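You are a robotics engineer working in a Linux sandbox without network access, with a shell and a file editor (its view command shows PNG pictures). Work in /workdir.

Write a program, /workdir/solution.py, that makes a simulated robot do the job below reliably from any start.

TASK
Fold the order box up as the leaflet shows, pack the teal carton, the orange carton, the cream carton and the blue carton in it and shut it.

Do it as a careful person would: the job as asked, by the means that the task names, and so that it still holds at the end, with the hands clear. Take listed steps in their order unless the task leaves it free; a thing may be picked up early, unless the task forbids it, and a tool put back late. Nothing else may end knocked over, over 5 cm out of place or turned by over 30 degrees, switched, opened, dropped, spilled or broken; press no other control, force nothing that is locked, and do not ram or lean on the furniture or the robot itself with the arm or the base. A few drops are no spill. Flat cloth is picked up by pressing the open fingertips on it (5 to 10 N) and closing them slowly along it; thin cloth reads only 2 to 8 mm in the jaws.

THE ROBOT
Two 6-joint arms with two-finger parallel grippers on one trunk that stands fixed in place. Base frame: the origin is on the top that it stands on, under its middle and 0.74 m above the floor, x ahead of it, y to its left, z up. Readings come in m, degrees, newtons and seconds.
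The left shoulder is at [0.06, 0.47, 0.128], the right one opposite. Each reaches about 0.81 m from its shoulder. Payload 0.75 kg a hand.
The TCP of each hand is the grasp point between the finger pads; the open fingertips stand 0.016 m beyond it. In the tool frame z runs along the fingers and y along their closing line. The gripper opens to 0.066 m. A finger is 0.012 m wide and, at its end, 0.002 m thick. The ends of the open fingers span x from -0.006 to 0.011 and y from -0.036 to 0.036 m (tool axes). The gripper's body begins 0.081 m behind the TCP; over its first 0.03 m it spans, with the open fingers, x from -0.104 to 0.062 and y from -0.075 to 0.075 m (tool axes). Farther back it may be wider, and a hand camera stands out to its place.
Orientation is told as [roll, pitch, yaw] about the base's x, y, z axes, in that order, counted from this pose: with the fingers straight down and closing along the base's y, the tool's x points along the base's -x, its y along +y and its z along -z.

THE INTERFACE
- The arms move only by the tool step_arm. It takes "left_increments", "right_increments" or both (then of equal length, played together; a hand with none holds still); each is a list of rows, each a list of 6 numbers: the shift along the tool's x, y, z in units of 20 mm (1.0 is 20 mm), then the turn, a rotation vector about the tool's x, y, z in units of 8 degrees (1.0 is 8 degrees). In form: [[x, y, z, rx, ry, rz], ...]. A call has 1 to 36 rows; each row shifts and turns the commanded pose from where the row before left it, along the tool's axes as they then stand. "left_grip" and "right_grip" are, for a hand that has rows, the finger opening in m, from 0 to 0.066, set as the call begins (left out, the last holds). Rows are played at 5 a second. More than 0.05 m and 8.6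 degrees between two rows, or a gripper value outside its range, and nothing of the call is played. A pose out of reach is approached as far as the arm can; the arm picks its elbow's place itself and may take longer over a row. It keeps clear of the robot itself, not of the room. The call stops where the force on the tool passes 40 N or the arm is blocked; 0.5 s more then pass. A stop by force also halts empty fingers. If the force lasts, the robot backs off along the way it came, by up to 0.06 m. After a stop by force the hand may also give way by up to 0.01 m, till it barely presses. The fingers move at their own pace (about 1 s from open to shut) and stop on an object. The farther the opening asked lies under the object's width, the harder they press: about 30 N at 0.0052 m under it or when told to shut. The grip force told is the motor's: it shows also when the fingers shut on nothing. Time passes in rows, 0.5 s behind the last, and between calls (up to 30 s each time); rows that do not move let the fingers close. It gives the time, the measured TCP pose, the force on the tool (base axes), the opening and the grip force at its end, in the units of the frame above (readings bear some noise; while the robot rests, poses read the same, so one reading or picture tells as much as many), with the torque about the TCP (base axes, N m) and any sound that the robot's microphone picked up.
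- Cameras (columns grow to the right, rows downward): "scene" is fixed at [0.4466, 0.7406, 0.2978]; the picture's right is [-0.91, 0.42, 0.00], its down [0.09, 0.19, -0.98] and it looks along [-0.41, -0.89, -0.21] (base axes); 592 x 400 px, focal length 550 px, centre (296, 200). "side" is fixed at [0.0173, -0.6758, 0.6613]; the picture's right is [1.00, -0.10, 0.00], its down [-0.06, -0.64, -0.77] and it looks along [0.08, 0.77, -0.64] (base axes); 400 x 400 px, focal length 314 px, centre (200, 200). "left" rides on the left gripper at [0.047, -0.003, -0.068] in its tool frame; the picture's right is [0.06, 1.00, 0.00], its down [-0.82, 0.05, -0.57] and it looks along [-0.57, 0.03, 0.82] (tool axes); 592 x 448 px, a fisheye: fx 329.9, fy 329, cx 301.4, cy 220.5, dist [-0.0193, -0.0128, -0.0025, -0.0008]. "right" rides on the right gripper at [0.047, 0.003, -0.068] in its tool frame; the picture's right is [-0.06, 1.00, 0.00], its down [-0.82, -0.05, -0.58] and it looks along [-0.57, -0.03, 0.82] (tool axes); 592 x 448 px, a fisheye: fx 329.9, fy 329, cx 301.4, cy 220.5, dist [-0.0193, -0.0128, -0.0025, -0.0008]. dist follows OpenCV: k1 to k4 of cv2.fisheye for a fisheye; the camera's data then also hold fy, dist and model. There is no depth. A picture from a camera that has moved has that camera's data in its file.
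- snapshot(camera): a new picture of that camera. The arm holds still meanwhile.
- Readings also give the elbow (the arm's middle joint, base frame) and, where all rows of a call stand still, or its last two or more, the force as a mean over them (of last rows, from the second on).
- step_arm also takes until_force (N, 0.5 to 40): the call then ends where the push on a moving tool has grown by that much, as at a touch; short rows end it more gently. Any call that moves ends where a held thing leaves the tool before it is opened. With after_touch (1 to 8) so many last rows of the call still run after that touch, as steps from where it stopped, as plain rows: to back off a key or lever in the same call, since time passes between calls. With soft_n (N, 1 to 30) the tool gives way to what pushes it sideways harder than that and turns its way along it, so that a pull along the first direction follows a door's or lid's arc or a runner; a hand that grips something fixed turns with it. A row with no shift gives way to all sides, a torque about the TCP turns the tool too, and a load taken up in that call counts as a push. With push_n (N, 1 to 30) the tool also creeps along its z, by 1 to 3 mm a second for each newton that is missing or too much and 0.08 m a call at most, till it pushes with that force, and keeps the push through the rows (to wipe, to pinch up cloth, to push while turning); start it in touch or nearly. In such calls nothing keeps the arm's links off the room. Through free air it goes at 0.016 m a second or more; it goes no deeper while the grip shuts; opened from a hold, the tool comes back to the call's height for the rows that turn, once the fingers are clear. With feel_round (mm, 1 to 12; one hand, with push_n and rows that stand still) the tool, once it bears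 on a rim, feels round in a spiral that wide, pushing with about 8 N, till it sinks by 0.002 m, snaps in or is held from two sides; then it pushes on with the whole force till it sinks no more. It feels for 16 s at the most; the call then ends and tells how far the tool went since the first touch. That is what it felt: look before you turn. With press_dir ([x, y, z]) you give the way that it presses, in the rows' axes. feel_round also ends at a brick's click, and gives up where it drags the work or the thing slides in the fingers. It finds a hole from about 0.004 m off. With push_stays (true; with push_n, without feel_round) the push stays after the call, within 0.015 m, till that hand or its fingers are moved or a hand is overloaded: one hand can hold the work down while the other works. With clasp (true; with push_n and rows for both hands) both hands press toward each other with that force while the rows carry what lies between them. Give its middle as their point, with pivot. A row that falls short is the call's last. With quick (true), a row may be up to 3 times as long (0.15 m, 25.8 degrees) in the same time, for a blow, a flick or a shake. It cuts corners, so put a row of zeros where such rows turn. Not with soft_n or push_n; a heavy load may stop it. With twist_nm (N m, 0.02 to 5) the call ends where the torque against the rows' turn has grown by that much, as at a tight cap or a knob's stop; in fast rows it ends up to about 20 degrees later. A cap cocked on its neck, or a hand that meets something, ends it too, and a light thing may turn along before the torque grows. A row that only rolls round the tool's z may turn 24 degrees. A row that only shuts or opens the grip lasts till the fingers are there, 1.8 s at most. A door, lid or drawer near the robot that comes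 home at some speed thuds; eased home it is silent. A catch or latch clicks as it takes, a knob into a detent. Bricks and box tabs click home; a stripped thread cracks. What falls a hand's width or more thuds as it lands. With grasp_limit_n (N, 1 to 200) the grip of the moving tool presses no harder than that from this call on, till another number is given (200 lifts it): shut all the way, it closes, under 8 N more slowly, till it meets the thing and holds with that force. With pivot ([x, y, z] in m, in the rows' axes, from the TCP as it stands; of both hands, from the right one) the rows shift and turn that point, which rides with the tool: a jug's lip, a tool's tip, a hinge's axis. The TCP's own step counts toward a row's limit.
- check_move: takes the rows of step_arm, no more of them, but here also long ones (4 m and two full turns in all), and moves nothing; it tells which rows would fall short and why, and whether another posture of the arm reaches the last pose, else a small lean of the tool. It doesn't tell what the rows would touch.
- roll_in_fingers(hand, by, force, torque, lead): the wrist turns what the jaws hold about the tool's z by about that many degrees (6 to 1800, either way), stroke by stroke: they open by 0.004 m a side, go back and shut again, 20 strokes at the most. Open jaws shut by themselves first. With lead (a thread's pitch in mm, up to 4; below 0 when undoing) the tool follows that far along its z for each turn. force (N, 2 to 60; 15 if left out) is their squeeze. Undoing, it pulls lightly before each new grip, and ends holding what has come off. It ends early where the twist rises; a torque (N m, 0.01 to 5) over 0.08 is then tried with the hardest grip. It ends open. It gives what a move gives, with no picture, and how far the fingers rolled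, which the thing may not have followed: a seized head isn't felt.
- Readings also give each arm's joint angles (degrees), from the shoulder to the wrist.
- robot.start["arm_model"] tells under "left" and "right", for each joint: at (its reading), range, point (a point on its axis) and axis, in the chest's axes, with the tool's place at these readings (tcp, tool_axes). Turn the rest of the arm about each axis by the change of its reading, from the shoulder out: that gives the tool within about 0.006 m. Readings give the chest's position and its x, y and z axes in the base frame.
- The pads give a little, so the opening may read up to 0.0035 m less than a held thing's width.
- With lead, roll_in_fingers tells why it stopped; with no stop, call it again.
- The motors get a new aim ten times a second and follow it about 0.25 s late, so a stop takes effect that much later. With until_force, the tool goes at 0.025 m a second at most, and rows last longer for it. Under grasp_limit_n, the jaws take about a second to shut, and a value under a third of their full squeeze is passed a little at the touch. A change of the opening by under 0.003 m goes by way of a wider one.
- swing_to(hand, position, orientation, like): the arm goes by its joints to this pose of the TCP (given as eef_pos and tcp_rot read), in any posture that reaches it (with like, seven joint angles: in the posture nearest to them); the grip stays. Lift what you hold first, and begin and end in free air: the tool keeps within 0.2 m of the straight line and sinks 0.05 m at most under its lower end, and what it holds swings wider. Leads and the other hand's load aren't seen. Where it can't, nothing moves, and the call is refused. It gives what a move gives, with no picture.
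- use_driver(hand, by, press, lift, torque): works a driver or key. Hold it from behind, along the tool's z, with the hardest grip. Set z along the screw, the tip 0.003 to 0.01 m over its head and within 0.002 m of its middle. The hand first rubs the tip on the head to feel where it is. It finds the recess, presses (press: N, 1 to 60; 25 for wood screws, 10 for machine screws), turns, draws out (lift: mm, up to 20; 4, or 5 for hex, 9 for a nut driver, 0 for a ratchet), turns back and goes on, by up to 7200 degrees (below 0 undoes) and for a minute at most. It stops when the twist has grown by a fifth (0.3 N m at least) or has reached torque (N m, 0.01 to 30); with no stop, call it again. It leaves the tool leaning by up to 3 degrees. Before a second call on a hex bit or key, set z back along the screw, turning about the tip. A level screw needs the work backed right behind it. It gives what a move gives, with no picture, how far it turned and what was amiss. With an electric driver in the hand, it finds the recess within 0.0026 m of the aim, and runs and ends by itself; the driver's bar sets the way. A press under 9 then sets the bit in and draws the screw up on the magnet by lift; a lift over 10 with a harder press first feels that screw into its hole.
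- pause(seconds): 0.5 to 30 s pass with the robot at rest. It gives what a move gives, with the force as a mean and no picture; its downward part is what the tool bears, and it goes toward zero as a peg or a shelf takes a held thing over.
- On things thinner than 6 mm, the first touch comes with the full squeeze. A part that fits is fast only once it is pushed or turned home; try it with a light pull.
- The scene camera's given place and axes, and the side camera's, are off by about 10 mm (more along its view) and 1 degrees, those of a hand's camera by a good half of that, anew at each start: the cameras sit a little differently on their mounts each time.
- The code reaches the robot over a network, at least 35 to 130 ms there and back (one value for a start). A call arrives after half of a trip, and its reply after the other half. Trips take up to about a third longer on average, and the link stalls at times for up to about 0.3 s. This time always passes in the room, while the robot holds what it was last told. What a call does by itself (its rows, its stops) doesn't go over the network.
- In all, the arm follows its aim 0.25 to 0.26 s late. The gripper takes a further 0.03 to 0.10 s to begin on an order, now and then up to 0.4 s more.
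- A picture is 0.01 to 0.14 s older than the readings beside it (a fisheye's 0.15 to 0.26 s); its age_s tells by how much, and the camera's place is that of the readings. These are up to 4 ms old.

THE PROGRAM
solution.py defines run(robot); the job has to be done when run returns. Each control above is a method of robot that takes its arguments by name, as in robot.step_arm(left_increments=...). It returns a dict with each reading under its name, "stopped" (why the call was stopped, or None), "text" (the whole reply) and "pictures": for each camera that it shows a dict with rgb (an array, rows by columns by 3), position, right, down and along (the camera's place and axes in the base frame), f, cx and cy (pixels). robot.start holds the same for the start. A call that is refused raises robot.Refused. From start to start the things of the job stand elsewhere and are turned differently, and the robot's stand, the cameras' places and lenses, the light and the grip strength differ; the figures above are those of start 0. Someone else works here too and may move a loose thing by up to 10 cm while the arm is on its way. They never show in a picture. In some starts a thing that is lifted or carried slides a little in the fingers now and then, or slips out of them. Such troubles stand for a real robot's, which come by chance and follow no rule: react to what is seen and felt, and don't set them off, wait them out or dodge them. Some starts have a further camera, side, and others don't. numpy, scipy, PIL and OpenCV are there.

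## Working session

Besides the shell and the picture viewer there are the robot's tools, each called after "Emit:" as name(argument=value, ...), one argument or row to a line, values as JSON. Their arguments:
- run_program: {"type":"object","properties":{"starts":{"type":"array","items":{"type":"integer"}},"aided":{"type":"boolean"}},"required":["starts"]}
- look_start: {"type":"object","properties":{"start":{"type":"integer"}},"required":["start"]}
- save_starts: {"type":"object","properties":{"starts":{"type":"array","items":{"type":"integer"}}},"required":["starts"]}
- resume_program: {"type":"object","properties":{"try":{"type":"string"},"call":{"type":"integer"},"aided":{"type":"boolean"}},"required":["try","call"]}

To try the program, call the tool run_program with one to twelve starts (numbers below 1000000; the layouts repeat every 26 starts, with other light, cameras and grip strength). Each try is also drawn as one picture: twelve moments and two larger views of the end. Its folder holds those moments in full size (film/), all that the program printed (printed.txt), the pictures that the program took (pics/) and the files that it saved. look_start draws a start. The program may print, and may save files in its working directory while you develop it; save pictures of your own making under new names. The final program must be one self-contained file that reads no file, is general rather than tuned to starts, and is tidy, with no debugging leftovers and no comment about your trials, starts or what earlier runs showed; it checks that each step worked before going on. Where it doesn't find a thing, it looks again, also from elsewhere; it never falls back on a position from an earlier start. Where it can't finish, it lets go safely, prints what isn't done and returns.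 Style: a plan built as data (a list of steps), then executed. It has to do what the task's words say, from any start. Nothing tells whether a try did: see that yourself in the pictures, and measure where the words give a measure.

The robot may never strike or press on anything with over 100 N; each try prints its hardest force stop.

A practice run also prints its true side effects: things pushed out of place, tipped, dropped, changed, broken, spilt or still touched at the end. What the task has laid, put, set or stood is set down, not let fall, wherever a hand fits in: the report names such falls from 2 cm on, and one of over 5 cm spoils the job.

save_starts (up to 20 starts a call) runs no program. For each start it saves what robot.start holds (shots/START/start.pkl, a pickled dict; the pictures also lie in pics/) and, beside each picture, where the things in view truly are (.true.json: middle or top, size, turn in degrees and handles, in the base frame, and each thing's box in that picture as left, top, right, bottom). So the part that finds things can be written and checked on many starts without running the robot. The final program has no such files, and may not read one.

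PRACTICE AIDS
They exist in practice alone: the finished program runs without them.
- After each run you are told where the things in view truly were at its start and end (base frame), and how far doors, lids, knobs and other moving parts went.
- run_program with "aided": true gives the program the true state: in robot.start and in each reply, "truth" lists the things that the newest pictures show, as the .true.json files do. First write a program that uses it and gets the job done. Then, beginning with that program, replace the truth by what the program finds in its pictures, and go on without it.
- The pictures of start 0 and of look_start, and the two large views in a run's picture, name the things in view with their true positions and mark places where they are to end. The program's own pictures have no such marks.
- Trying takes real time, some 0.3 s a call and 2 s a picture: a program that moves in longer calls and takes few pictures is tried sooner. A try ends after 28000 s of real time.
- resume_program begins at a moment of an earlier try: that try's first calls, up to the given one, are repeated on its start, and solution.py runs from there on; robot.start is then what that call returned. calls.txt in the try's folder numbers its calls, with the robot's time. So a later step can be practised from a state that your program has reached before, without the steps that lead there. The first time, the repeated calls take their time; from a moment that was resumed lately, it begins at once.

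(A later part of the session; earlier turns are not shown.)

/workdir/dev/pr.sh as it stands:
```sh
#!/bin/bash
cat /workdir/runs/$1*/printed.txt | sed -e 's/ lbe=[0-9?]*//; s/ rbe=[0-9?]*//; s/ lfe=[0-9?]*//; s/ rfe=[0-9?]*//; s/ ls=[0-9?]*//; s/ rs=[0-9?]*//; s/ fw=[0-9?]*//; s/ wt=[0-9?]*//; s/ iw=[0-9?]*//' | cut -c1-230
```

```bash
cd /workdir; for n in 2 6 13 18; do echo "=== $n"; head -8 runs/054_start$n/printed.txt | cut -c1-200; grep -A28 '^## .*turn the left front ear' runs/054_start$n/printed.txt | sed -e 's/ lbe=[0-9?]*//; s/ rbe=[0-9?]*//; s/box \[[^]]*\] [-0-9.]* t0//; s/l at\[[^]]*\] e\[[^]]*\] F\[[^]]*\] w0.0 g[0-9.]* |//; s/| r at\[[^]]*\] e\[[^]]*\] F\[[^]]*\] w0.0 g[0-9.]* //' | grep -v 'use room\|STATE\|limit\|^[0-9]* open' | cut -c1-200; done
```

```text
=== 2
   misses [0.93 0.47 0.36 0.29 0.57 0.22 0.21 0.29 0.59 0.4  0.51 0.48 0.57 0.58] [0.92 0.94 0.94 0.95 0.91 0.92 0.89 0.87 0.97 0.98 0.99 0.99 0.95 0.94]
   off [ 2.48 -3.24  0.  ] 0.29473864633340535
   room [ 129.71 -242.59    0.  ] -94.7052613536666 -0.06164228727800017 0.4751734935004519
## 34 t=40 cpu=5 survey box [0.154, 0.023, 0.002] -84.0 t0 
STATE 34
   [-0.44  0.02  0.11  1.43 -0.73  0.62] [-6.42  1.03  1.16] [-0.3   0.79 -0.1 ] [ 0.29 -0.43  0.39]
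   [ 0.79 -0.26  0.42 -2.18 -1.55 -1.31] [0.67 1.52 3.1 ] [ 0.31  0.03 -0.21] [-0.29  0.43 -0.27]
total 97 flsu:20 
## 174 t=330 cpu=144 turn the left front ear in  ls=90 rs=88? lfe=89 rfe=86?
prise z0=0.9 g6.0 N14 at[0.74 0.51 0.69] z[ 0.15  0.   -0.99] -> g10.4 w21 at[-84.5   -4.91  34.47]  ls=89 rs=88 lfe=89 rfe=86 wt=14 iw=30
189 land 0.4 r at[   0 -156   20] e[0.3 0.2 2.4] F[ 1 -3 10] w54.9 g0.0  ls=89 rs=88 lfe=89 rfe=86 iw=9
190 top  r at[   4 -118   45] e[ 4.5 -7.5  1.1] F[-8 -8  1] w56.3 g1.7  ls=89 rs=88 lfe=89 rfe=86 fw=13 wt=10 iw=20
191 fork  r at[   5 -131   31] e[ 5.2 -2.2  2.2] F[2 0 4] w2.1 g20.0  ls=89 rs=88 lfe=89 rfe=86 fw=19 wt=9 iw=21
192 bent  r at[   5 -110   48] e[5.  0.6 4.2] F[-5 -8  0] w2.2 g19.9  ls=89 rs=88 lfe=89 rfe=86 fw=36 wt=16 iw=59
## 199 t=379 cpu=144 bend the front wall up  ls=89 rs=88 lfe=89 rfe=86 fw=24 wt=5 iw=32
210 roll (90, 34, 60, 0.036, 10, 0.047) r at[ 33 -57  56] e[ 3.1 -2.7  5.2] F[-12 -10   3] w46.4 g0.1  ls=89? rs=88 lfe=90 rfe=90 fw=91 wt=17 iw=70
211 roll (90, 42, 72, 0.035, 5, 0.042) r at[ 33 -56  47] e[ 3.1 -0.9  6.6] F[-9 -9  4] w42.2 g0.1  ls=89? rs=88 lfe=90 rfe=90 fw=90 wt=17 iw=88
212 roll (90, 45, 90, 0.034, 2, 0.035) r at[ 33 -57  38] e[3.  2.1 7.5] F[-6 -6  5] w35.2 g0.1  ls=89? rs=88 lfe=90 rfe=90 fw=90 wt=16 iw=106
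  !! 213 ['stopped in row 2 (right hand): the held thing left the tool; the commanded pose is now the measured one']
214 roll (90, 48, 107, 0.033, 0, 0.025) r at[ 33 -61  34] e[3.1 2.4 9.1] F[-3 -4  1] w28.2 g0.8  ls=89? rs=88 lfe=90 rfe=89 fw=88 wt=12 iw=124
215 roll (90, 55, 120, 0.032, 0, 0.012) r at[ 33 -64  34] e[ 3.   3.4 12.2] F[12 11  0] w17.8 g13.3  ls=89? rs=88 lfe=90 rfe=90 fw=90 wt=15 iw=134
216 home  r at[ 33 -65  34] e[ 3.   3.6 13.1] F[11 11  0] w15.2 g19.5  ls=89? rs=88 lfe=90 rfe=90 fw=90 wt=22 iw=133
220 landed  r at[ 34 -66  35] e[ 3.6  2.3 13.8] F[ 9  7 -1] w14.1 g17.1  ls=90 rs=89 lfe=90 rfe=90 fw=90 wt=24 iw=134
221 press  r at[ 34 -67  33] e[ 3.9  1.3 14. ] F[-6 -4  8] w13.0 g15.3  ls=90 rs=89 lfe=90 rfe=90 fw=90 wt=31 iw=131
224 press  r at[ 33 -69  29] e[ 3.5 -0.9  9.5] F[-2 -2  7] w9.9 g5.8  ls=88 rs=89 lfe=90 rfe=90 fw=90 wt=54 iw=121
  !! 226 ['left hand out of reach, approached as far as the arm can: row 8 (row 8: the arm would meet the other arm; short by 0.009 m and 0.0 degrees)']
roll the inner wall into its slots: a move was cut short: out of reach
  !! 227 ['left hand out of reach, approached as far as the arm can: row 1 (row 1: the arm would meet the other arm; short by 0.024 m and 3.0 degrees)']
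  !! 228 ['left hand out of reach, approached as far as the arm can: row 1 (row 1: the arm would meet the other arm; short by 0.024 m and 3.0 degrees)']
  !! 229 ['left hand out of reach, approached as far as the arm can: row 1 (row 1: the arm would meet the other arm; short by 0.012 m and 2.0 degrees)']
=== 6
   misses [0.78 1.32 0.98 0.74 1.1  0.75 0.7  1.5  0.44 0.71 1.08 2.07 0.37 1.6 ] [0.93 0.94 0.95 0.99 0.94 0.86 0.9  0.89 0.96 0.9  1.   0.99 0.87 0.92]
   off [ 1.48 -1.7   0.  ] -0.33168099022825404
   room [ 126.27 -211.43    0.  ] -97.33168099022825 -0.06028162523656588 0.5114544584124041
## 34 t=39 cpu=5 survey box [0.188, 0.041, 0.002] -106.0 t0 
STATE 34
   [-0.19  0.15 -0.05  1.54 -0.97 -3.07] [-9.08  2.56  3.54] [0.1  0.09 0.33] [0.74 0.26 0.26]
   [ 0.97 -0.14  0.29 -2.58 -1.05 -2.57] [ 3.77  4.   -5.39] [-0.12 -0.48 -0.37] [-0.59  0.1  -0.52]
total 93 flsu:17 
## 166 t=314 cpu=149 turn the left front ear in  ls=90 lfe=88 rs=87? rfe=86?
   shift [240.  75.] 59 -> [340. -60.] 10 7
prise z0=0.3 g3.9 g6.3 N20 at[2.34 0.35 0.51] z[ 0.15 -0.   -0.99] -> g1.4 w20 at[-41.16   5.7   40.52]  ls=90 lfe=88 rs=87 fw=4 wt=13 iw=90 rfe=86
193 land -0.1 r at[   0 -157   19] e[-0.1 -0.7  1.9] F[ 1 -3  9] w54.6 g0.0  ls=90 lfe=88 rs=87 fw=1 wt=3 iw=44 rfe=86
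194 top  r at[   3 -116   46] e[ 2.9 -5.3  1.8] F[-8 -5  3] w55.2 g1.7  ls=90 lfe=88 rs=87 fw=2 wt=5 iw=59 rfe=86
195 fork  r at[   4 -142   26] e[  3.5 -12.8  -2.3] F[-1 -6  5] w2.2 g24.3  ls=90 lfe=88 rs=87 wt=3 iw=50 rfe=86
196 bent  r at[   4 -110   45] e[3.8 0.5 1.4] F[-6 -8  1] w2.2 g24.1  ls=90 lfe=88 rs=87 fw=16 wt=9 iw=88 rfe=86
## 203 t=380 cpu=149 bend the front wall up  ls=90 lfe=88 rs=87 fw=9 wt=3 iw=48 rfe=86
214 roll (90, 34, 60, 0.036, 10, 0.047) r at[ 29 -55  48] e[-0.5  0.  -2.7] F[-11  -8   0] w47.1 g0.0  ls=90? lfe=88 rs=87 fw=7 wt=2 iw=48 rfe=86
215 roll (90, 42, 72, 0.035, 5, 0.042) r at[ 30 -56  38] e[-0.2 -0.8 -2.5] F[-10  -8  -1] w41.8 g0.0  ls=90? lfe=88 rs=87 fw=7 wt=2 iw=48 rfe=86
216 roll (90, 45, 90, 0.034, 2, 0.035) r at[ 30 -61  29] e[-0.3 -1.6 -1.9] F[-8 -6  0] w35.0 g0.1  ls=90? lfe=88 rs=87 fw=7 wt=2 iw=48 rfe=86
217 roll (90, 48, 107, 0.033, 0, 0.025) r at[ 31 -64  23] e[ 0.5 -0.9 -1.7] F[-9 -7  0] w25.1 g0.0  ls=90? lfe=88 rs=87 fw=7 wt=2 iw=48 rfe=86
218 roll (90, 55, 120, 0.032, 0, 0.012) r at[ 29 -67  19] e[-0.6  0.9 -2.4] F[11  9 -2] w12.1 g0.1  ls=90? lfe=88 rs=87 fw=7 wt=2 iw=48 rfe=86
219 home  r at[ 29 -68  19] e[-0.9  0.6 -1.9] F[11  8  0] w0.3 g11.4  ls=90? lfe=88 rs=87 fw=7 wt=2 iw=48 rfe=88
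224 landed  r at[ 29 -69  20] e[-1.  -0.6 -1.1] F[ 6  5 -1] w0.3 g11.4  ls=90 lfe=88 rs=86 fw=7 wt=2 iw=48 rfe=87
225 press  r at[ 27 -70  14] e[-2.7 -1.9 -5.2] F[-1  1  9] w0.6 g11.4  ls=57 lfe=88 rs=92 fw=7 wt=2 iw=48 rfe=86
228 press  r at[ 27 -70  14] e[-2.6 -1.6 -5.2] F[0 1 9] w0.6 g11.2  ls=57 lfe=88 rs=92 fw=7 wt=2 iw=48 rfe=86
## 234 t=426 cpu=150 roll the inner wall into its slots  ls=72 lfe=86 rs=88 fw=7 wt=2 iw=48 rfe=86
247 roll (90, 34, 60, 0.036, 10, 0.047) r at[ 29 -54  50] e[-1.2  0.5 -0.6] F[-9 -7  0] w47.4 g0.1  ls=72? lfe=86 rs=88 fw=6 wt=1 iw=48 rfe=86
248 roll (90, 42, 72, 0.035, 5, 0.042) r at[ 30 -55  40] e[-0.5 -0.1 -0.5] F[-10  -8  -1] w42.5 g0.1  ls=72? lfe=86 rs=88 fw=6 wt=1 iw=48 rfe=86
=== 13
   misses [0.39 1.03 0.36 0.67 0.54 0.6  0.59 0.57 1.   0.88 0.74 0.31 0.78 0.6 ] [0.89 0.98 0.94 0.95 0.77 0.87 0.9  0.85 0.93 0.92 1.   0.96 0.92 0.91]
   off [-6.98  0.64  0.  ] 0.36469639041116353
   room [141.79 194.59   0.  ] 79.36469639041115 0.30987178007853844 -0.1688178358863213
## 34 t=39 cpu=5 survey box [0.158, -0.134, 0.002] 99.0 t0 
STATE 34
   [-0.13  0.04  0.01  0.5   1.77  2.84] [-0.46  5.03  1.17] [-0.36 -0.95 -0.35] [-0.05  1.22  0.93]
   [-0.35 -0.43  0.28  2.03  1.47 -1.06] [ 9.38 -3.27 -7.78] [ 0.54 -0.36 -0.1 ] [ 0.05 -1.22  0.47]
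total 171 
## 170 t=318 cpu=88 turn the left front ear in  rfe=86? rs=74? lfe=86 ls=89
   shift [ 201. -149.] 95 -> [ 200. -180.] 40 6
prise z0=0.9 g5.8 N14 at[-5.9  -0.12  0.77] z[ 0.14 -0.   -0.99] -> g6.4 w33 at[-84.44  -0.28  37.31]  rfe=86 iw=21 wt=26 rs=75 lfe=86 ls=89
195 land -0.6 r at[   2 -158   19] e[ 1.8 -1.6  1.4] F[ 2 -1  5] w54.2 g0.0  rfe=86 iw=6 wt=9 rs=75 lfe=86 ls=89
196 top  r at[   1 -118   44] e[ 1.2 -7.2 -0.3] F[ 1 -5  3] w55.1 g1.6  rfe=86 iw=12 wt=18 fw=12 rs=75 lfe=86 ls=89
197 fork  r at[   0 -132   27] e[ 0.3 -2.7 -1.4] F[-7  2  3] w1.8 g32.5  rfe=86 iw=15 wt=20 fw=14 rs=75 lfe=86 ls=89
198 bent  r at[   0 -108   46] e[0.3 3.  1.6] F[0 0 6] w1.9 g33.2  rfe=86 iw=23 wt=58 fw=32 rs=75 lfe=87 ls=89
## 205 t=380 cpu=89 bend the front wall up  rfe=86 iw=10 wt=32 fw=24 rs=75 lfe=87 ls=89
   shift [ 198. -177.] 40 -> [ 200. -180.] 80 4
228 roll (90, 34, 60, 0.036, 10, 0.047) r at[-31 -56  53] e[-0.9 -1.1  2.8] F[ 4 -6  3] w46.7 g0.4  rfe=96 iw=21 wt=70 fw=84 rs=84 lfe=89 ls=89
229 roll (90, 42, 72, 0.035, 5, 0.042) r at[-30 -57  43] e[-0.2 -1.6  3. ] F[ 5 -6  4] w41.8 g0.2  rfe=90 iw=21 wt=88 fw=83 rs=90 lfe=89 ls=89
230 roll (90, 45, 90, 0.034, 2, 0.035) r at[-30 -60  33] e[-0.1 -0.8  1.8] F[-1 -1  8] w35.0 g0.7  rfe=89 iw=40 wt=90 fw=87 rs=90 lfe=89 ls=90
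  !! 231 ['stopped in row 2 (right hand): the held thing left the tool; the commanded pose is now the measured one']
232 roll (90, 48, 107, 0.033, 0, 0.025) r at[-27 -61  27] e[3.3 2.8 1.9] F[ 3 -1  3] w25.7 g2.3  rfe=90 iw=48 wt=97 fw=88 rs=90 lfe=90 ls=90
233 roll (90, 55, 120, 0.032, 0, 0.012) r at[-26 -65  27] e[3.9 2.8 5.1] F[-6  8  5] w17.3 g33.1  rfe=90 iw=64 wt=96 fw=89 rs=90 lfe=90 ls=90
234 home  r at[-26 -65  27] e[4.1 3.7 5.9] F[-9  8  7] w17.3 g16.6  rfe=90 iw=66 wt=94 fw=89 rs=90 lfe=90 ls=90
238 landed  r at[-24 -69  27] e[ 5.8 -0.1  6.2] F[-5  4  4] w17.3 g16.1  rfe=90 iw=66 wt=94 fw=89 rs=90 lfe=90 ls=90
239 press  r at[-24 -68  27] e[5.9 0.1 7.8] F[ 1  1 17] w17.3 g16.3  rfe=90 iw=66 wt=94 fw=89 rs=90 lfe=90 ls=90
242 press  r at[-24 -68  27] e[5.9 0.  7.5] F[ 2  2 17] w17.8 g7.0  rfe=90 iw=65 wt=95 fw=89 rs=90 lfe=90 ls=90
## 248 t=441 cpu=91 roll the inner wall into its slots box [0.226, -0.187, 0.05] 80.0 t13 rfe=89 iw=50 wt=75 fw=83 rs=90 lfe=89 bw=2 ls=90
=== 18
   misses [0.5  0.92 0.48 0.34 0.31 0.5  0.47 1.04 0.46 0.66 0.24 0.26 1.09 0.36] [1.   0.89 0.97 0.95 0.95 0.83 0.87 0.83 0.97 0.95 0.99 0.98 0.87 0.89]
   off [0.19 2.63 0.  ] -1.0415058611131538
   room [ 120.75 -187.59    0.  ] -101.04150586111315 -0.06908036755096764 0.42362913575240724
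## 34 t=40 cpu=5 survey box [0.106, 0.151, 0.002] -87.0 t0 
STATE 34
   [ 1.82  0.49 -0.39 -2.76 -2.35 -2.66] [ 1.17 -3.27 -4.11] [ 0.4  -0.21  0.31] [-0.59 -1.1  -0.42]
   [-1.26  0.12 -0.06  0.44  3.56  0.28] [-5.59 -2.68  2.17] [-0.42 -0.01  0.07] [ 0.59  1.1  -0.67]
total 1505 
## 208 t=361 cpu=107 turn the left front ear in  rs=88? ls=89 lfe=88 rfe=86?
   shift [101. 146.] -111 -> [280.  80.] 0 13
prise z0=-0.2 g5.9 N14 at[ 1.61  1.05 -0.11] z[ 0.16 -0.   -0.99] -> g2.0 w20 at[-64.79  -1.87  38.47]  rs=88 ls=89 lfe=88 wt=17 iw=58 rfe=86
234 land -0.4 r at[   1 -157   19] e[ 1.  -0.9  1.6] F[ 1 -2  6] w54.7 g0.0  rs=88 ls=89 lfe=88 wt=5 iw=27 rfe=86
235 top  r at[   5 -116   44] e[ 5.2 -5.1 -0.2] F[ -5 -11   3] w55.5 g0.9  rs=88 ls=89 lfe=88 fw=7 wt=10 iw=41 rfe=86
236 fork  r at[   6 -136   24] e[ 6.  -6.7 -4.1] F[ 1 -4  5] w2.3 g22.1  rs=88 ls=89 lfe=88 fw=9 wt=9 iw=34 rfe=86
237 bent  r at[   7 -111   46] e[ 7.1 -0.2  2.5] F[ -7 -18  -1] w2.3 g22.2  rs=88 ls=89 lfe=88 fw=30 wt=16 iw=67 rfe=86
## 244 t=429 cpu=108 bend the front wall up  rs=88 ls=89 lfe=88 fw=22 wt=6 iw=37 rfe=86
   shift [283.  87.] 2 -> [280.  60.] 0 1
266 roll (90, 34, 60, 0.036, 10, 0.047) r at[ 35 -54  56] e[5.4 0.3 6. ] F[ -6 -11   2] w46.7 g0.3  rs=87 ls=88? lfe=90 fw=90 wt=14 iw=70 rfe=90
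267 roll (90, 42, 72, 0.035, 5, 0.042) r at[ 35 -52  51] e[ 5.4  3.2 11. ] F[ -4 -11   6] w42.2 g0.3  rs=87 ls=88? lfe=90 fw=90 wt=15 iw=80 rfe=90
268 roll (90, 45, 90, 0.034, 2, 0.035) r at[ 35 -54  50] e[ 5.4  4.7 19. ] F[ -5 -12  12] w36.5 g3.1  rs=87 ls=88? lfe=90 fw=90 wt=14 iw=85 rfe=90
269 roll (90, 48, 107, 0.033, 0, 0.025) r at[ 35 -58  49] e[ 5.5  5.6 24.2] F[ -5 -11  18] w28.1 g6.0  rs=87 ls=88? lfe=102 fw=91 wt=14 iw=91 rfe=102
270 roll (90, 55, 120, 0.032, 0, 0.012) r at[ 36 -63  50] e[ 5.8  4.1 27.8] F[ 3  7 16] w16.7 g10.0  rs=88 ls=88? lfe=102 fw=91 wt=11 iw=106 rfe=102
271 home  r at[ 36 -64  50] e[ 5.7  4.5 28.6] F[ 1  4 15] w14.8 g11.9  rs=88 ls=88? lfe=100 fw=91 wt=11 iw=109 rfe=100
276 landed  r at[ 36 -66  49] e[ 5.7  2.7 28.1] F[-1 -2 16] w10.6 g12.3  rs=89 ls=89 lfe=94 fw=91 wt=10 iw=122 rfe=94
277 press  r at[ 36 -67  48] e[ 5.9  1.6 28.9] F[ -9 -16  30] w9.1 g11.9  rs=89 ls=89 lfe=92 fw=91 wt=12 iw=128 rfe=92
280 press  r at[ 36 -66  48] e[ 5.7  2.1 29.1] F[ -8 -15  30] w9.1 g6.3  rs=89 ls=89 lfe=92 fw=91 wt=13 iw=128 rfe=92
## 286 t=489 cpu=110 roll the inner wall into its slots  rs=88 ls=89 lfe=89 fw=52 wt=6 iw=76 rfe=88
```

```bash
cd /workdir; for r in 041 042 043 044 045 046; do echo "=== $r"; grep -i 'roll\|fork\|bent\|prise\|home\|press\|limit\|click\|land' runs/${r}_start24/printed.txt | sed -e 's/ lbe=[0-9?]*//; s/ rbe=[0-9?]*//; s/box \[[^]]*\] [-0-9.]* t0//; s/l at\[[^]]*\] e\[[^]]*\] F\[[^]]*\] w0.0 g[0-9.]* |//; s/| r at\[[^]]*\] e\[[^]]*\] F\[[^]]*\] w0.0 g[0-9.]* //' | cut -c1-200 | tail -22; done
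```

```text
=== 041
159 land -0.4 l at[   0 -156   19] e[ 0.2 -0.   1.6] F[ 1 -2 10] w54.7 g0.1  ls=88 lfe=85 wt=6 iw=6 rs=90 rfe=87
161 fork l at[   0 -130   29] e[-0.4 -0.8  0.5] F[-1  1  4] w1.8 g33.2  ls=88 lfe=85 fw=20 wt=15 iw=14 rs=90 rfe=87
162 bent l at[  -1 -109   46] e[-1.4  1.9  1.8] F[ 5 -3  3] w2.0 g33.3  ls=87 lfe=86 fw=36 wt=27 iw=51 rs=90 rfe=88
174 roll (25.3, 39.6, 20, 0.05) l at[   0 -160   40] e[ 0.4 -3.7  0.1] F[-7 -5  0] w49.7 g0.1  ls=87? lfe=86 fw=22 wt=18 iw=39 rs=90? rfe=88
175 roll (42.65, 39.6, 20, 0.05) l at[   0 -141   54] e[ 0.5 -1.8 -2.3] F[ 1 -3 -7] w49.7 g0.0  ls=87? lfe=86 fw=37 wt=18 iw=37 rs=90? rfe=88
176 roll (60, 55, 20, 0.05) l at[   0 -114   68] e[ 0.4 -4.1 -0.7] F[ 1 -4 -4] w49.5 g0.1 box [0.312, 0.191, 0.002] 162.0 t1 ls=87? lfe=86 fw=59 wt=18 iw=36 rs=90? rfe=88
177 roll (88, 68, 18, 0.05) l at[  0 -69  65] e[ 0.  -5.6  0.4] F[ 8 -5  1] w49.7 g0.0  ls=87 lfe=90 fw=90 wt=20 iw=38 rs=90? rfe=90
178 roll (90, 95, 10, 0.047) l at[ -1 -60  52] e[-1.  -3.4  1.5] F[ 7 -4  4] w47.1 g0.0  ls=87 lfe=90 fw=90 wt=34 iw=57 rs=90? rfe=90
179 roll (90, 115, 5, 0.042) l at[ -2 -57  43] e[-2.1 -0.6  2.4] F[ 8 -4  5] w42.1 g0.6  ls=87 lfe=90 fw=90 wt=42 iw=68 rs=90? rfe=90
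180 roll (90, 135, 2, 0.035) l at[ -4 -57  35] e[-3.6  2.6  4.3] F[ 3 -1  6] w35.4 g0.6  ls=87 lfe=90 fw=90 wt=43 iw=84 rs=90? rfe=90
181 roll (90, 155, 0, 0.025) l at[ -3 -62  26] e[-2.8  1.   2.8] F[-2  1  8] w24.3 g1.7  ls=88 lfe=90 fw=88 wt=41 iw=111 rs=90? rfe=90
182 roll (90, 175, 0, 0.012) l at[ -3 -66  21] e[-3.   0.1  5.7] F[ 0  2 10] w12.9 g6.1  ls=88 lfe=90 fw=90 wt=46 iw=124 rs=90? rfe=90
183 home l at[ -3 -68  19] e[-3.1  0.2  5.1] F[-1  2 11] w8.1 g27.7  ls=88 lfe=90 fw=91 wt=57 iw=122 rs=90? rfe=90
## 187 roll the inner wall into its slots  ls=88 lfe=87 fw=51 wt=29 iw=68 rs=90? rfe=89
  !! 205 ['stopped in row 3 (left hand): the force on the tool passed its limit at 40 N (the readings are from after the stop); the commanded pose is now the measured one']
## 205 FAILED fold the left wing up a move was cut short: stopped in row 3 (left hand): the force on the tool passed its limit at 40 N (the readings are from after the stop); the commanded pose is now
    self.prise_up(name, work, hold, **style)
  File "/workdir/dev/p7_job.py", line 198, in prise_up
    self.prise(work, **style)
  File "/workdir/dev/p7_job.py", line 187, in prise
    self.move({arm: [at(-0.003, rise)] * 3 + [at(-0.003, 0.06), work.poses[0]]}, pace=0.015, grip={arm: PRISE_WIDTH}, grasp_limit_n=200)
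devlib.Trouble: a move was cut short: stopped in row 3 (left hand): the force on the tool passed its limit at 40 N (the readings are from after the stop); the commanded pose is now the measured one
=== 042
174 roll (42.65, 12.5, 27.1, 0.02, 20, 0.05, 0) l at[   1 -141   48] e[ 0.5 -2.5 -2.8] F[ 2 -3 -6] w49.7 g0.1 box [0.311, 0.191, 0.003] 162.0 t1 ls=87? lfe=86 bw=1 fw=40 wt=16 iw=33 rs=90? rfe=88
175 roll (60, 18, 38, 0.018, 20, 0.045, 0) l at[   0 -118   57] e[ 0.2 -6.3 -2.5] F[ 3 -4 -4] w44.5 g0.0  ls=87? lfe=86 fw=59 wt=16 iw=34 rs=90? rfe=88
176 roll (88, 22, 42, 0.014, 15, 0.036, 2) l at[  0 -78  60] e[-0.1 -1.5  1. ] F[ 7 -4  4] w36.4 g0.2  ls=87 lfe=90 fw=89 wt=20 iw=37 rs=90? rfe=90
177 roll (90, 50, 42, 0.014, 10, 0.032, 8) l at[  0 -70  53] e[-0.2 -2.6  1. ] F[ 7 -4 10] w32.5 g0.3  ls=87 lfe=90 fw=90 wt=39 iw=51 rs=90? rfe=90
178 roll (90, 90, 42, 0.016, 6, 0.028, 12) l at[  5 -62  33] e[ 4.8  3.5 -5.3] F[-3  2  8] w28.1 g1.9  ls=87? lfe=89 fw=86 wt=83 iw=53 rs=90 rfe=89
179 roll (90, 88, 60, 0.022, 3, 0.023, 10) l at[  4 -62  27] e[ 3.9  0.7 -4.6] F[ 6 -2  4] w26.3 g2.2  ls=87? lfe=90 fw=88 wt=89 iw=59 rs=90 rfe=90
180 roll (90, 80, 85, 0.028, 0, 0.017, 6) l at[  3 -63  25] e[3.3 1.  0.9] F[10 -4 12] w18.2 g7.7  ls=87? lfe=90 fw=89 wt=94 iw=66 rs=90 rfe=90
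181 roll (90, 90, 90, 0.032, 0, 0.01, 4) l at[  3 -63  25] e[3.2 4.6 7.4] F[ 6  3 28] w17.2 g33.0  ls=87? lfe=90 fw=89 wt=91 iw=70 rs=90 rfe=90
182 home l at[  3 -64  25] e[3.3 4.2 7.2] F[ 7  3 27] w16.9 g32.9  ls=87? lfe=90 fw=89 wt=91 iw=71 rs=90 rfe=90
## 185 FAILED roll the inner wall into its slots the inner wall has not caught  ls=90 lfe=87 fw=50 wt=51 iw=37 rs=90? rfe=89
  File "/workdir/dev/p7_job.py", line 302, in roll_front
=== 043
174 roll (42.65, 12.5, 27.1, 0.02, 20, 0.05, 0) l at[   1 -141   49] e[ 0.9 -2.1 -2.2] F[ 1 -2 -5] w49.7 g0.1 box [0.312, 0.191, 0.004] 161.0 t2 ls=87? lfe=86 bw=2 fw=40 wt=15 iw=34 rs=90? rfe=88
175 roll (60, 18, 38, 0.018, 20, 0.045, 0) l at[   0 -117   57] e[ 0.  -5.3 -2.6] F[ 2 -4 -4] w44.3 g0.1  ls=87? lfe=86 fw=60 wt=16 iw=34 rs=90? rfe=88
176 roll (88, 22, 42, 0.014, 15, 0.036, 2) l at[  0 -78  61] e[-0.2 -1.9  1.2] F[ 7 -4  4] w36.3 g0.0  ls=87 lfe=90 fw=90 wt=19 iw=36 rs=90? rfe=90
177 roll (90, 50, 42, 0.014, 10, 0.032, 6) l at[ -1 -71  54] e[-0.5 -3.4  1.7] F[ 8 -4  9] w32.2 g0.1  ls=87 lfe=90 fw=91 wt=37 iw=50 rs=90? rfe=90
178 roll (90, 62, 52, 0.016, 6, 0.028, 6) l at[ -1 -67  47] e[-0.6 -2.6  1. ] F[ 6 -4  7] w28.3 g0.1  ls=88 lfe=90 fw=90 wt=63 iw=50 rs=90? rfe=90
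179 roll (90, 60, 80, 0.022, 3, 0.023, 2) l at[ -2 -63  38] e[-1.9 -1.2  1.8] F[ 7 -3  4] w23.7 g1.2  ls=90 lfe=89 fw=87 wt=90 iw=42 rs=90? rfe=90
## 180 FAILED roll the inner wall into its slots a move was cut short: stopped in row 2 (left hand): the held thing left the tool; the commanded pose is now the measured one  ls=90 lfe=90 fw=88 wt=94 
  File "solution.py", line 14, in roll_front
    self.move({arm: [rolling(work.spin, *stage)]}, grip={arm: stage[5]}, pace=0.007)
=== 044
174 roll (42.65, 12.5, 27.1, 0.035, 20, 0.05, 0) l at[   0 -143   64] e[-0.1 -1.9 -2.1] F[ 0 -2 -4] w49.7 g0.1  ls=87? lfe=86 fw=36 wt=17 iw=36 rs=90? rfe=88
175 roll (60, 18, 38, 0.036, 20, 0.05, 0) l at[   0 -109   73] e[-0.2 -2.9 -1.9] F[ 1 -3 -4] w49.7 g0.1  ls=87? lfe=86 fw=58 wt=20 iw=39 rs=90? rfe=88
176 roll (88, 22, 42, 0.036, 18, 0.05, 0) l at[  0 -67  67] e[-0.1 -3.1  0.6] F[ 8 -3  0] w49.7 g0.1  ls=87 lfe=89 fw=88 wt=21 iw=40 rs=90? rfe=90
177 roll (90, 34, 60, 0.036, 10, 0.047, 0) l at[  0 -57  52] e[-0.4 -2.   2.1] F[ 9 -4  4] w46.5 g0.1  ls=87 lfe=90 fw=90 wt=33 iw=57 rs=90? rfe=90
178 roll (90, 42, 72, 0.035, 5, 0.042, 0) l at[ -1 -56  43] e[-0.5 -0.4  2.7] F[ 8 -3  3] w41.6 g0.5  ls=87 lfe=90 fw=90 wt=36 iw=74 rs=90? rfe=90
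179 roll (90, 45, 90, 0.034, 2, 0.035, 0) l at[ -1 -57  34] e[-1.1  1.7  3.3] F[ 7 -3  4] w34.8 g0.9  ls=87 lfe=90 fw=90 wt=35 iw=94 rs=90? rfe=90
180 roll (90, 48, 107, 0.032, 0, 0.025, 0) l at[ -1 -61  29] e[-1.2  3.   2.7] F[-3  1  6] w25.4 g1.6  ls=88 lfe=89 fw=88 wt=34 iw=113 rs=90? rfe=90
181 roll (90, 55, 120, 0.03, 0, 0.012, 0) l at[ -1 -65  27] e[-0.9  2.9  2.7] F[-1  3 10] w13.8 g11.9  ls=88 lfe=90 fw=90 wt=38 iw=127 rs=90? rfe=90
182 home l at[ -1 -67  25] e[-0.9  0.8  0.8] F[-2  3  6] w9.1 g25.4  ls=88 lfe=90 fw=91 wt=52 iw=124 rs=90? rfe=90
## 191 FAILED roll the inner wall into its slots the inner wall has not caught  ls=88 lfe=87 fw=52 wt=33 iw=69 rs=90? rfe=89
  File "solution.py", line 30, in roll_front
=== 045
184 roll (90, 34, 60, 0.036, 10, 0.047) l at[ 31 -60  53] e[ 0.7 -5.5  2.6] F[-7 -8  4] w46.4 g0.1  ls=87? lfe=90 fw=90 wt=33 iw=56 rs=90 rfe=90
185 roll (90, 42, 72, 0.035, 5, 0.042) l at[ 30 -58  42] e[ 0.2 -2.8  2.1] F[-5 -6  4] w42.4 g0.1  ls=87? lfe=90 fw=90 wt=44 iw=67 rs=90 rfe=90
186 roll (90, 45, 90, 0.034, 2, 0.035) l at[ 30 -58  33] e[-0.1  1.   1.9] F[-4 -1  6] w35.6 g0.9  ls=87? lfe=90 fw=90 wt=47 iw=83 rs=90 rfe=90
187 roll (90, 48, 107, 0.033, 0, 0.025) l at[ 30 -62  27] e[0.4 1.1 2. ] F[-1 -1  8] w25.1 g1.5  ls=87? lfe=89 fw=88 wt=46 iw=104 rs=90 rfe=90
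189 roll (90, 55, 120, 0.032, 0, 0.012) l at[ 29 -69  24] e[-0.7 -1.8  1.8] F[ 3  2 -1] w12.1 g15.0  ls=87? lfe=90 fw=91 wt=46 iw=125 rs=90 rfe=90
190 home l at[ 28 -70  24] e[-2.4 -1.2  3.3] F[5 6 0] w11.6 g13.4  ls=87? lfe=90 fw=91 wt=47 iw=125 rs=90 rfe=90
193 landed l at[ 27 -73  25] e[-2.8 -4.8  3.4] F[1 0 0] w8.2 g17.4 box [0.27, 0.184, 0.003] 109.0 t1 ls=88 lfe=90 fw=91 wt=59 iw=121 rs=90 rfe=90
194 press 8 l at[ 27 -73  24] e[-3.1 -4.4  4.1] F[-2  0  3] w8.2 g17.9  ls=88 lfe=90 fw=91 wt=59 iw=120 rs=90 rfe=90
195 press 14 l at[ 27 -73  24] e[-3.  -4.3  3.9] F[-3  0  7] w8.2 g17.9  ls=88 lfe=90 fw=90 wt=60 iw=120 rs=90 rfe=90
196 press 20 l at[ 27 -73  24] e[-3.  -4.2  4.5] F[-3 -2  6] w8.2 g17.8  ls=88 lfe=90 fw=90 wt=60 iw=119 rs=90 rfe=90
197 press 25 l at[ 27 -73  23] e[-3.1 -4.2  4.6] F[-5 -3  7] w8.3 g18.5  ls=88 lfe=90 fw=90 wt=64 iw=116 rs=90 rfe=90
198 press 30 l at[ 27 -73  23] e[-3.2 -4.3  4.4] F[-4 -2  8] w8.5 g18.1  ls=88 lfe=90 fw=90 wt=70 iw=110 rs=90 rfe=90
## 201 FAILED roll the inner wall into its slots the inner wall has not caught  ls=89 lfe=87 fw=52 wt=38 iw=72 rs=90 rfe=89
  File "/workdir/dev/p7_job.py", line 319, in roll_front
=== 046
184 roll (90, 34, 60, 0.036, 10, 0.047) l at[ 31 -60  53] e[ 1.  -5.3  2.5] F[-7 -8  3] w46.5 g0.0  ls=87? lfe=90 fw=90 wt=33 iw=56 rs=90 rfe=90
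185 roll (90, 42, 72, 0.035, 5, 0.042) l at[ 30 -58  42] e[ 0.3 -2.9  2. ] F[-6 -6  4] w41.5 g0.1  ls=87? lfe=90 fw=90 wt=40 iw=73 rs=90 rfe=90
186 roll (90, 45, 90, 0.034, 2, 0.035) l at[ 30 -58  34] e[-0.3  0.9  2.6] F[-1 -1  8] w34.7 g0.0  ls=87? lfe=90 fw=90 wt=39 iw=91 rs=90 rfe=90
187 roll (90, 48, 107, 0.033, 0, 0.025) l at[ 30 -62  27] e[0.2 1.5 2. ] F[-2 -1  8] w25.1 g1.8  ls=87? lfe=89 fw=88 wt=38 iw=111 rs=90 rfe=90
188 roll (90, 55, 120, 0.032, 0, 0.012) l at[ 30 -67  25] e[-0.1  0.8  3.3] F[9 6 8] w13.3 g11.1  ls=87? lfe=90 fw=90 wt=42 iw=126 rs=90 rfe=90
189 home l at[ 30 -68  23] e[-0.1  0.6  2.2] F[7 6 8] w9.9 g13.3  ls=87? lfe=90 fw=91 wt=52 iw=123 rs=90 rfe=90
192 landed l at[ 29 -70  23] e[-1.  -1.7  1.4] F[4 3 4] w8.3 g14.1  ls=88 lfe=90 fw=90 wt=59 iw=120 rs=90 rfe=90
193 press l at[ 29 -70  21] e[-1.3 -1.5  1.4] F[-3  0 10] w8.8 g16.2  ls=89 lfe=90 fw=90 wt=78 iw=102 rs=90 rfe=90
  !! 194 ['heard: click, click']
194 limit 10 l at[ 29 -70  20] e[-0.9 -1.2  0.8] F[-4  0  9] w8.8 g10.6  ls=89 lfe=90 fw=90 wt=81 iw=100 rs=90 rfe=90
195 limit 6 l at[ 29 -70  20] e[-1.1 -1.4  0.6] F[-6 -2  9] w9.1 g6.6  ls=89 lfe=90 fw=90 wt=84 iw=96 rs=90 rfe=90
196 press l at[ 29 -70  19] e[-0.8 -1.2  0.2] F[-6 -2  8] w9.1 g7.4  ls=89 lfe=90 fw=90 wt=87 iw=94 rs=90 rfe=90
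## 201 roll the inner wall into its slots  ls=89 lfe=90 fw=89 wt=88 iw=91 rs=90 rfe=90
    self.prise_up(name, work, hold, **style)
  File "/workdir/dev/p7_job.py", line 198, in prise_up
    self.prise(work, **style)
  File "/workdir/dev/p7_job.py", line 185, in prise
    self.move({arm: [self.box.inv() @ arm.goal] * 4 + arc}, pace=0.008, wait=2, grip={arm: 0.0}, grasp_limit_n=squeeze)
```

```bash
cd /workdir; grep -h '!!' runs/054_start*/printed.txt | cut -c1-220 | sed 's/^ *!! [0-9]* //' | sort | uniq -c | sort -rn | head -30; for n in 1 2 4 6 13 18; do echo == $n; grep -n 'meet\|refus\|no free\|no room\|did not arrive' runs/054_start$n/printed.txt | cut -c1-200; done; ls runs/054_start4 | head -8; sed -n 1,5p runs/054_start4/calls.txt | cut -c1-200
```

```text
      2 ['stopped in row 2 (right hand): the held thing left the tool; the commanded pose is now the measured one']
      2 ['stopped in row 1 (right hand): the force on the tool passed its limit at 40 N (the readings are from after the stop); the commanded pose is now the measured one']
      2 ['right hand out of reach, approached as far as the arm can: row 8 (row 8: the arm would meet the other arm; short by 0.014 m and 0.0 degrees)']
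      2 ['left hand out of reach, approached as far as the arm can: row 1 (row 1: the arm would meet the other arm; short by 0.024 m and 3.0 degrees)']
      1 ['the right forearm leant on something, up to 29 N', 'stopped (right hand): the arm was blocked (forearm on the other arm); the commanded pose is now the measured one']
      1 ['stopped in row 3 (right hand): the force on the tool passed its limit at 40 N (the readings are from after the stop); the commanded pose is now the measured one']
      1 ['right hand out of reach, approached as far as the arm can: row 8 (row 8: the arm would meet the other arm; short by 0.021 m and 0.0 degrees)']
      1 ['left hand out of reach, approached as far as the arm can: row 8 (row 8: the arm would meet the other arm; short by 0.009 m and 0.0 degrees)']
      1 ['left hand out of reach, approached as far as the arm can: row 1 (row 1: the arm would meet the other arm; short by 0.015 m and 2.0 degrees)']
      1 ['left hand out of reach, approached as far as the arm can: row 1 (row 1: the arm would meet the other arm; short by 0.012 m and 2.0 degrees)']
      1 ['left hand out of reach, approached as far as the arm can: row 1 (row 1: the arm would meet the other arm; short by 0.012 m and 1.0 degrees)']
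      1 ['left hand out of reach, approached as far as the arm can: row 1 (row 1: the arm would meet the other arm; short by 0.005 m and 1.0 degrees)']
== 1
138:roll the inner wall into its slots: the robot refuses: it found no way there; nothing moved
== 2
74:  !! 226 ['left hand out of reach, approached as far as the arm can: row 8 (row 8: the arm would meet the other arm; short by 0.009 m and 0.0 degrees)']
76:  !! 227 ['left hand out of reach, approached as far as the arm can: row 1 (row 1: the arm would meet the other arm; short by 0.024 m and 3.0 degrees)']
77:  !! 228 ['left hand out of reach, approached as far as the arm can: row 1 (row 1: the arm would meet the other arm; short by 0.024 m and 3.0 degrees)']
78:  !! 229 ['left hand out of reach, approached as far as the arm can: row 1 (row 1: the arm would meet the other arm; short by 0.012 m and 2.0 degrees)']
== 4
76:  !! 246 ['right hand out of reach, approached as far as the arm can: row 8 (row 8: the arm would meet the other arm; short by 0.021 m and 0.0 degrees)']
78:  !! 247 ['left hand out of reach, approached as far as the arm can: row 1 (row 1: the arm would meet the other arm; short by 0.005 m and 1.0 degrees)']
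93:  !! 281 ['right hand out of reach, approached as far as the arm can: row 8 (row 8: the arm would meet the other arm; short by 0.014 m and 0.0 degrees)']
95:  !! 282 ['left hand out of reach, approached as far as the arm can: row 1 (row 1: the arm would meet the other arm; short by 0.012 m and 1.0 degrees)']
112:  !! 325 ['right hand out of reach, approached as far as the arm can: row 8 (row 8: the arm would meet the other arm; short by 0.014 m and 0.0 degrees)']
114:  !! 326 ['left hand out of reach, approached as far as the arm can: row 1 (row 1: the arm would meet the other arm; short by 0.015 m and 2.0 degrees)']
142:roll the inner wall into its slots: the left arm did not arrive: stopped (right hand): the arm was blocked (forearm on the other arm); the commanded pose is now the measured one
== 6
== 13
== 18
calls.txt
film
film.png
log.pkl
pics
printed.txt
solution.py
state100.pkl
1 0.8 s swing_to
2 1.6 s swing_to
3 5.5 s step_arm
4 6.6 s pause
5 6.8 s snapshot
```

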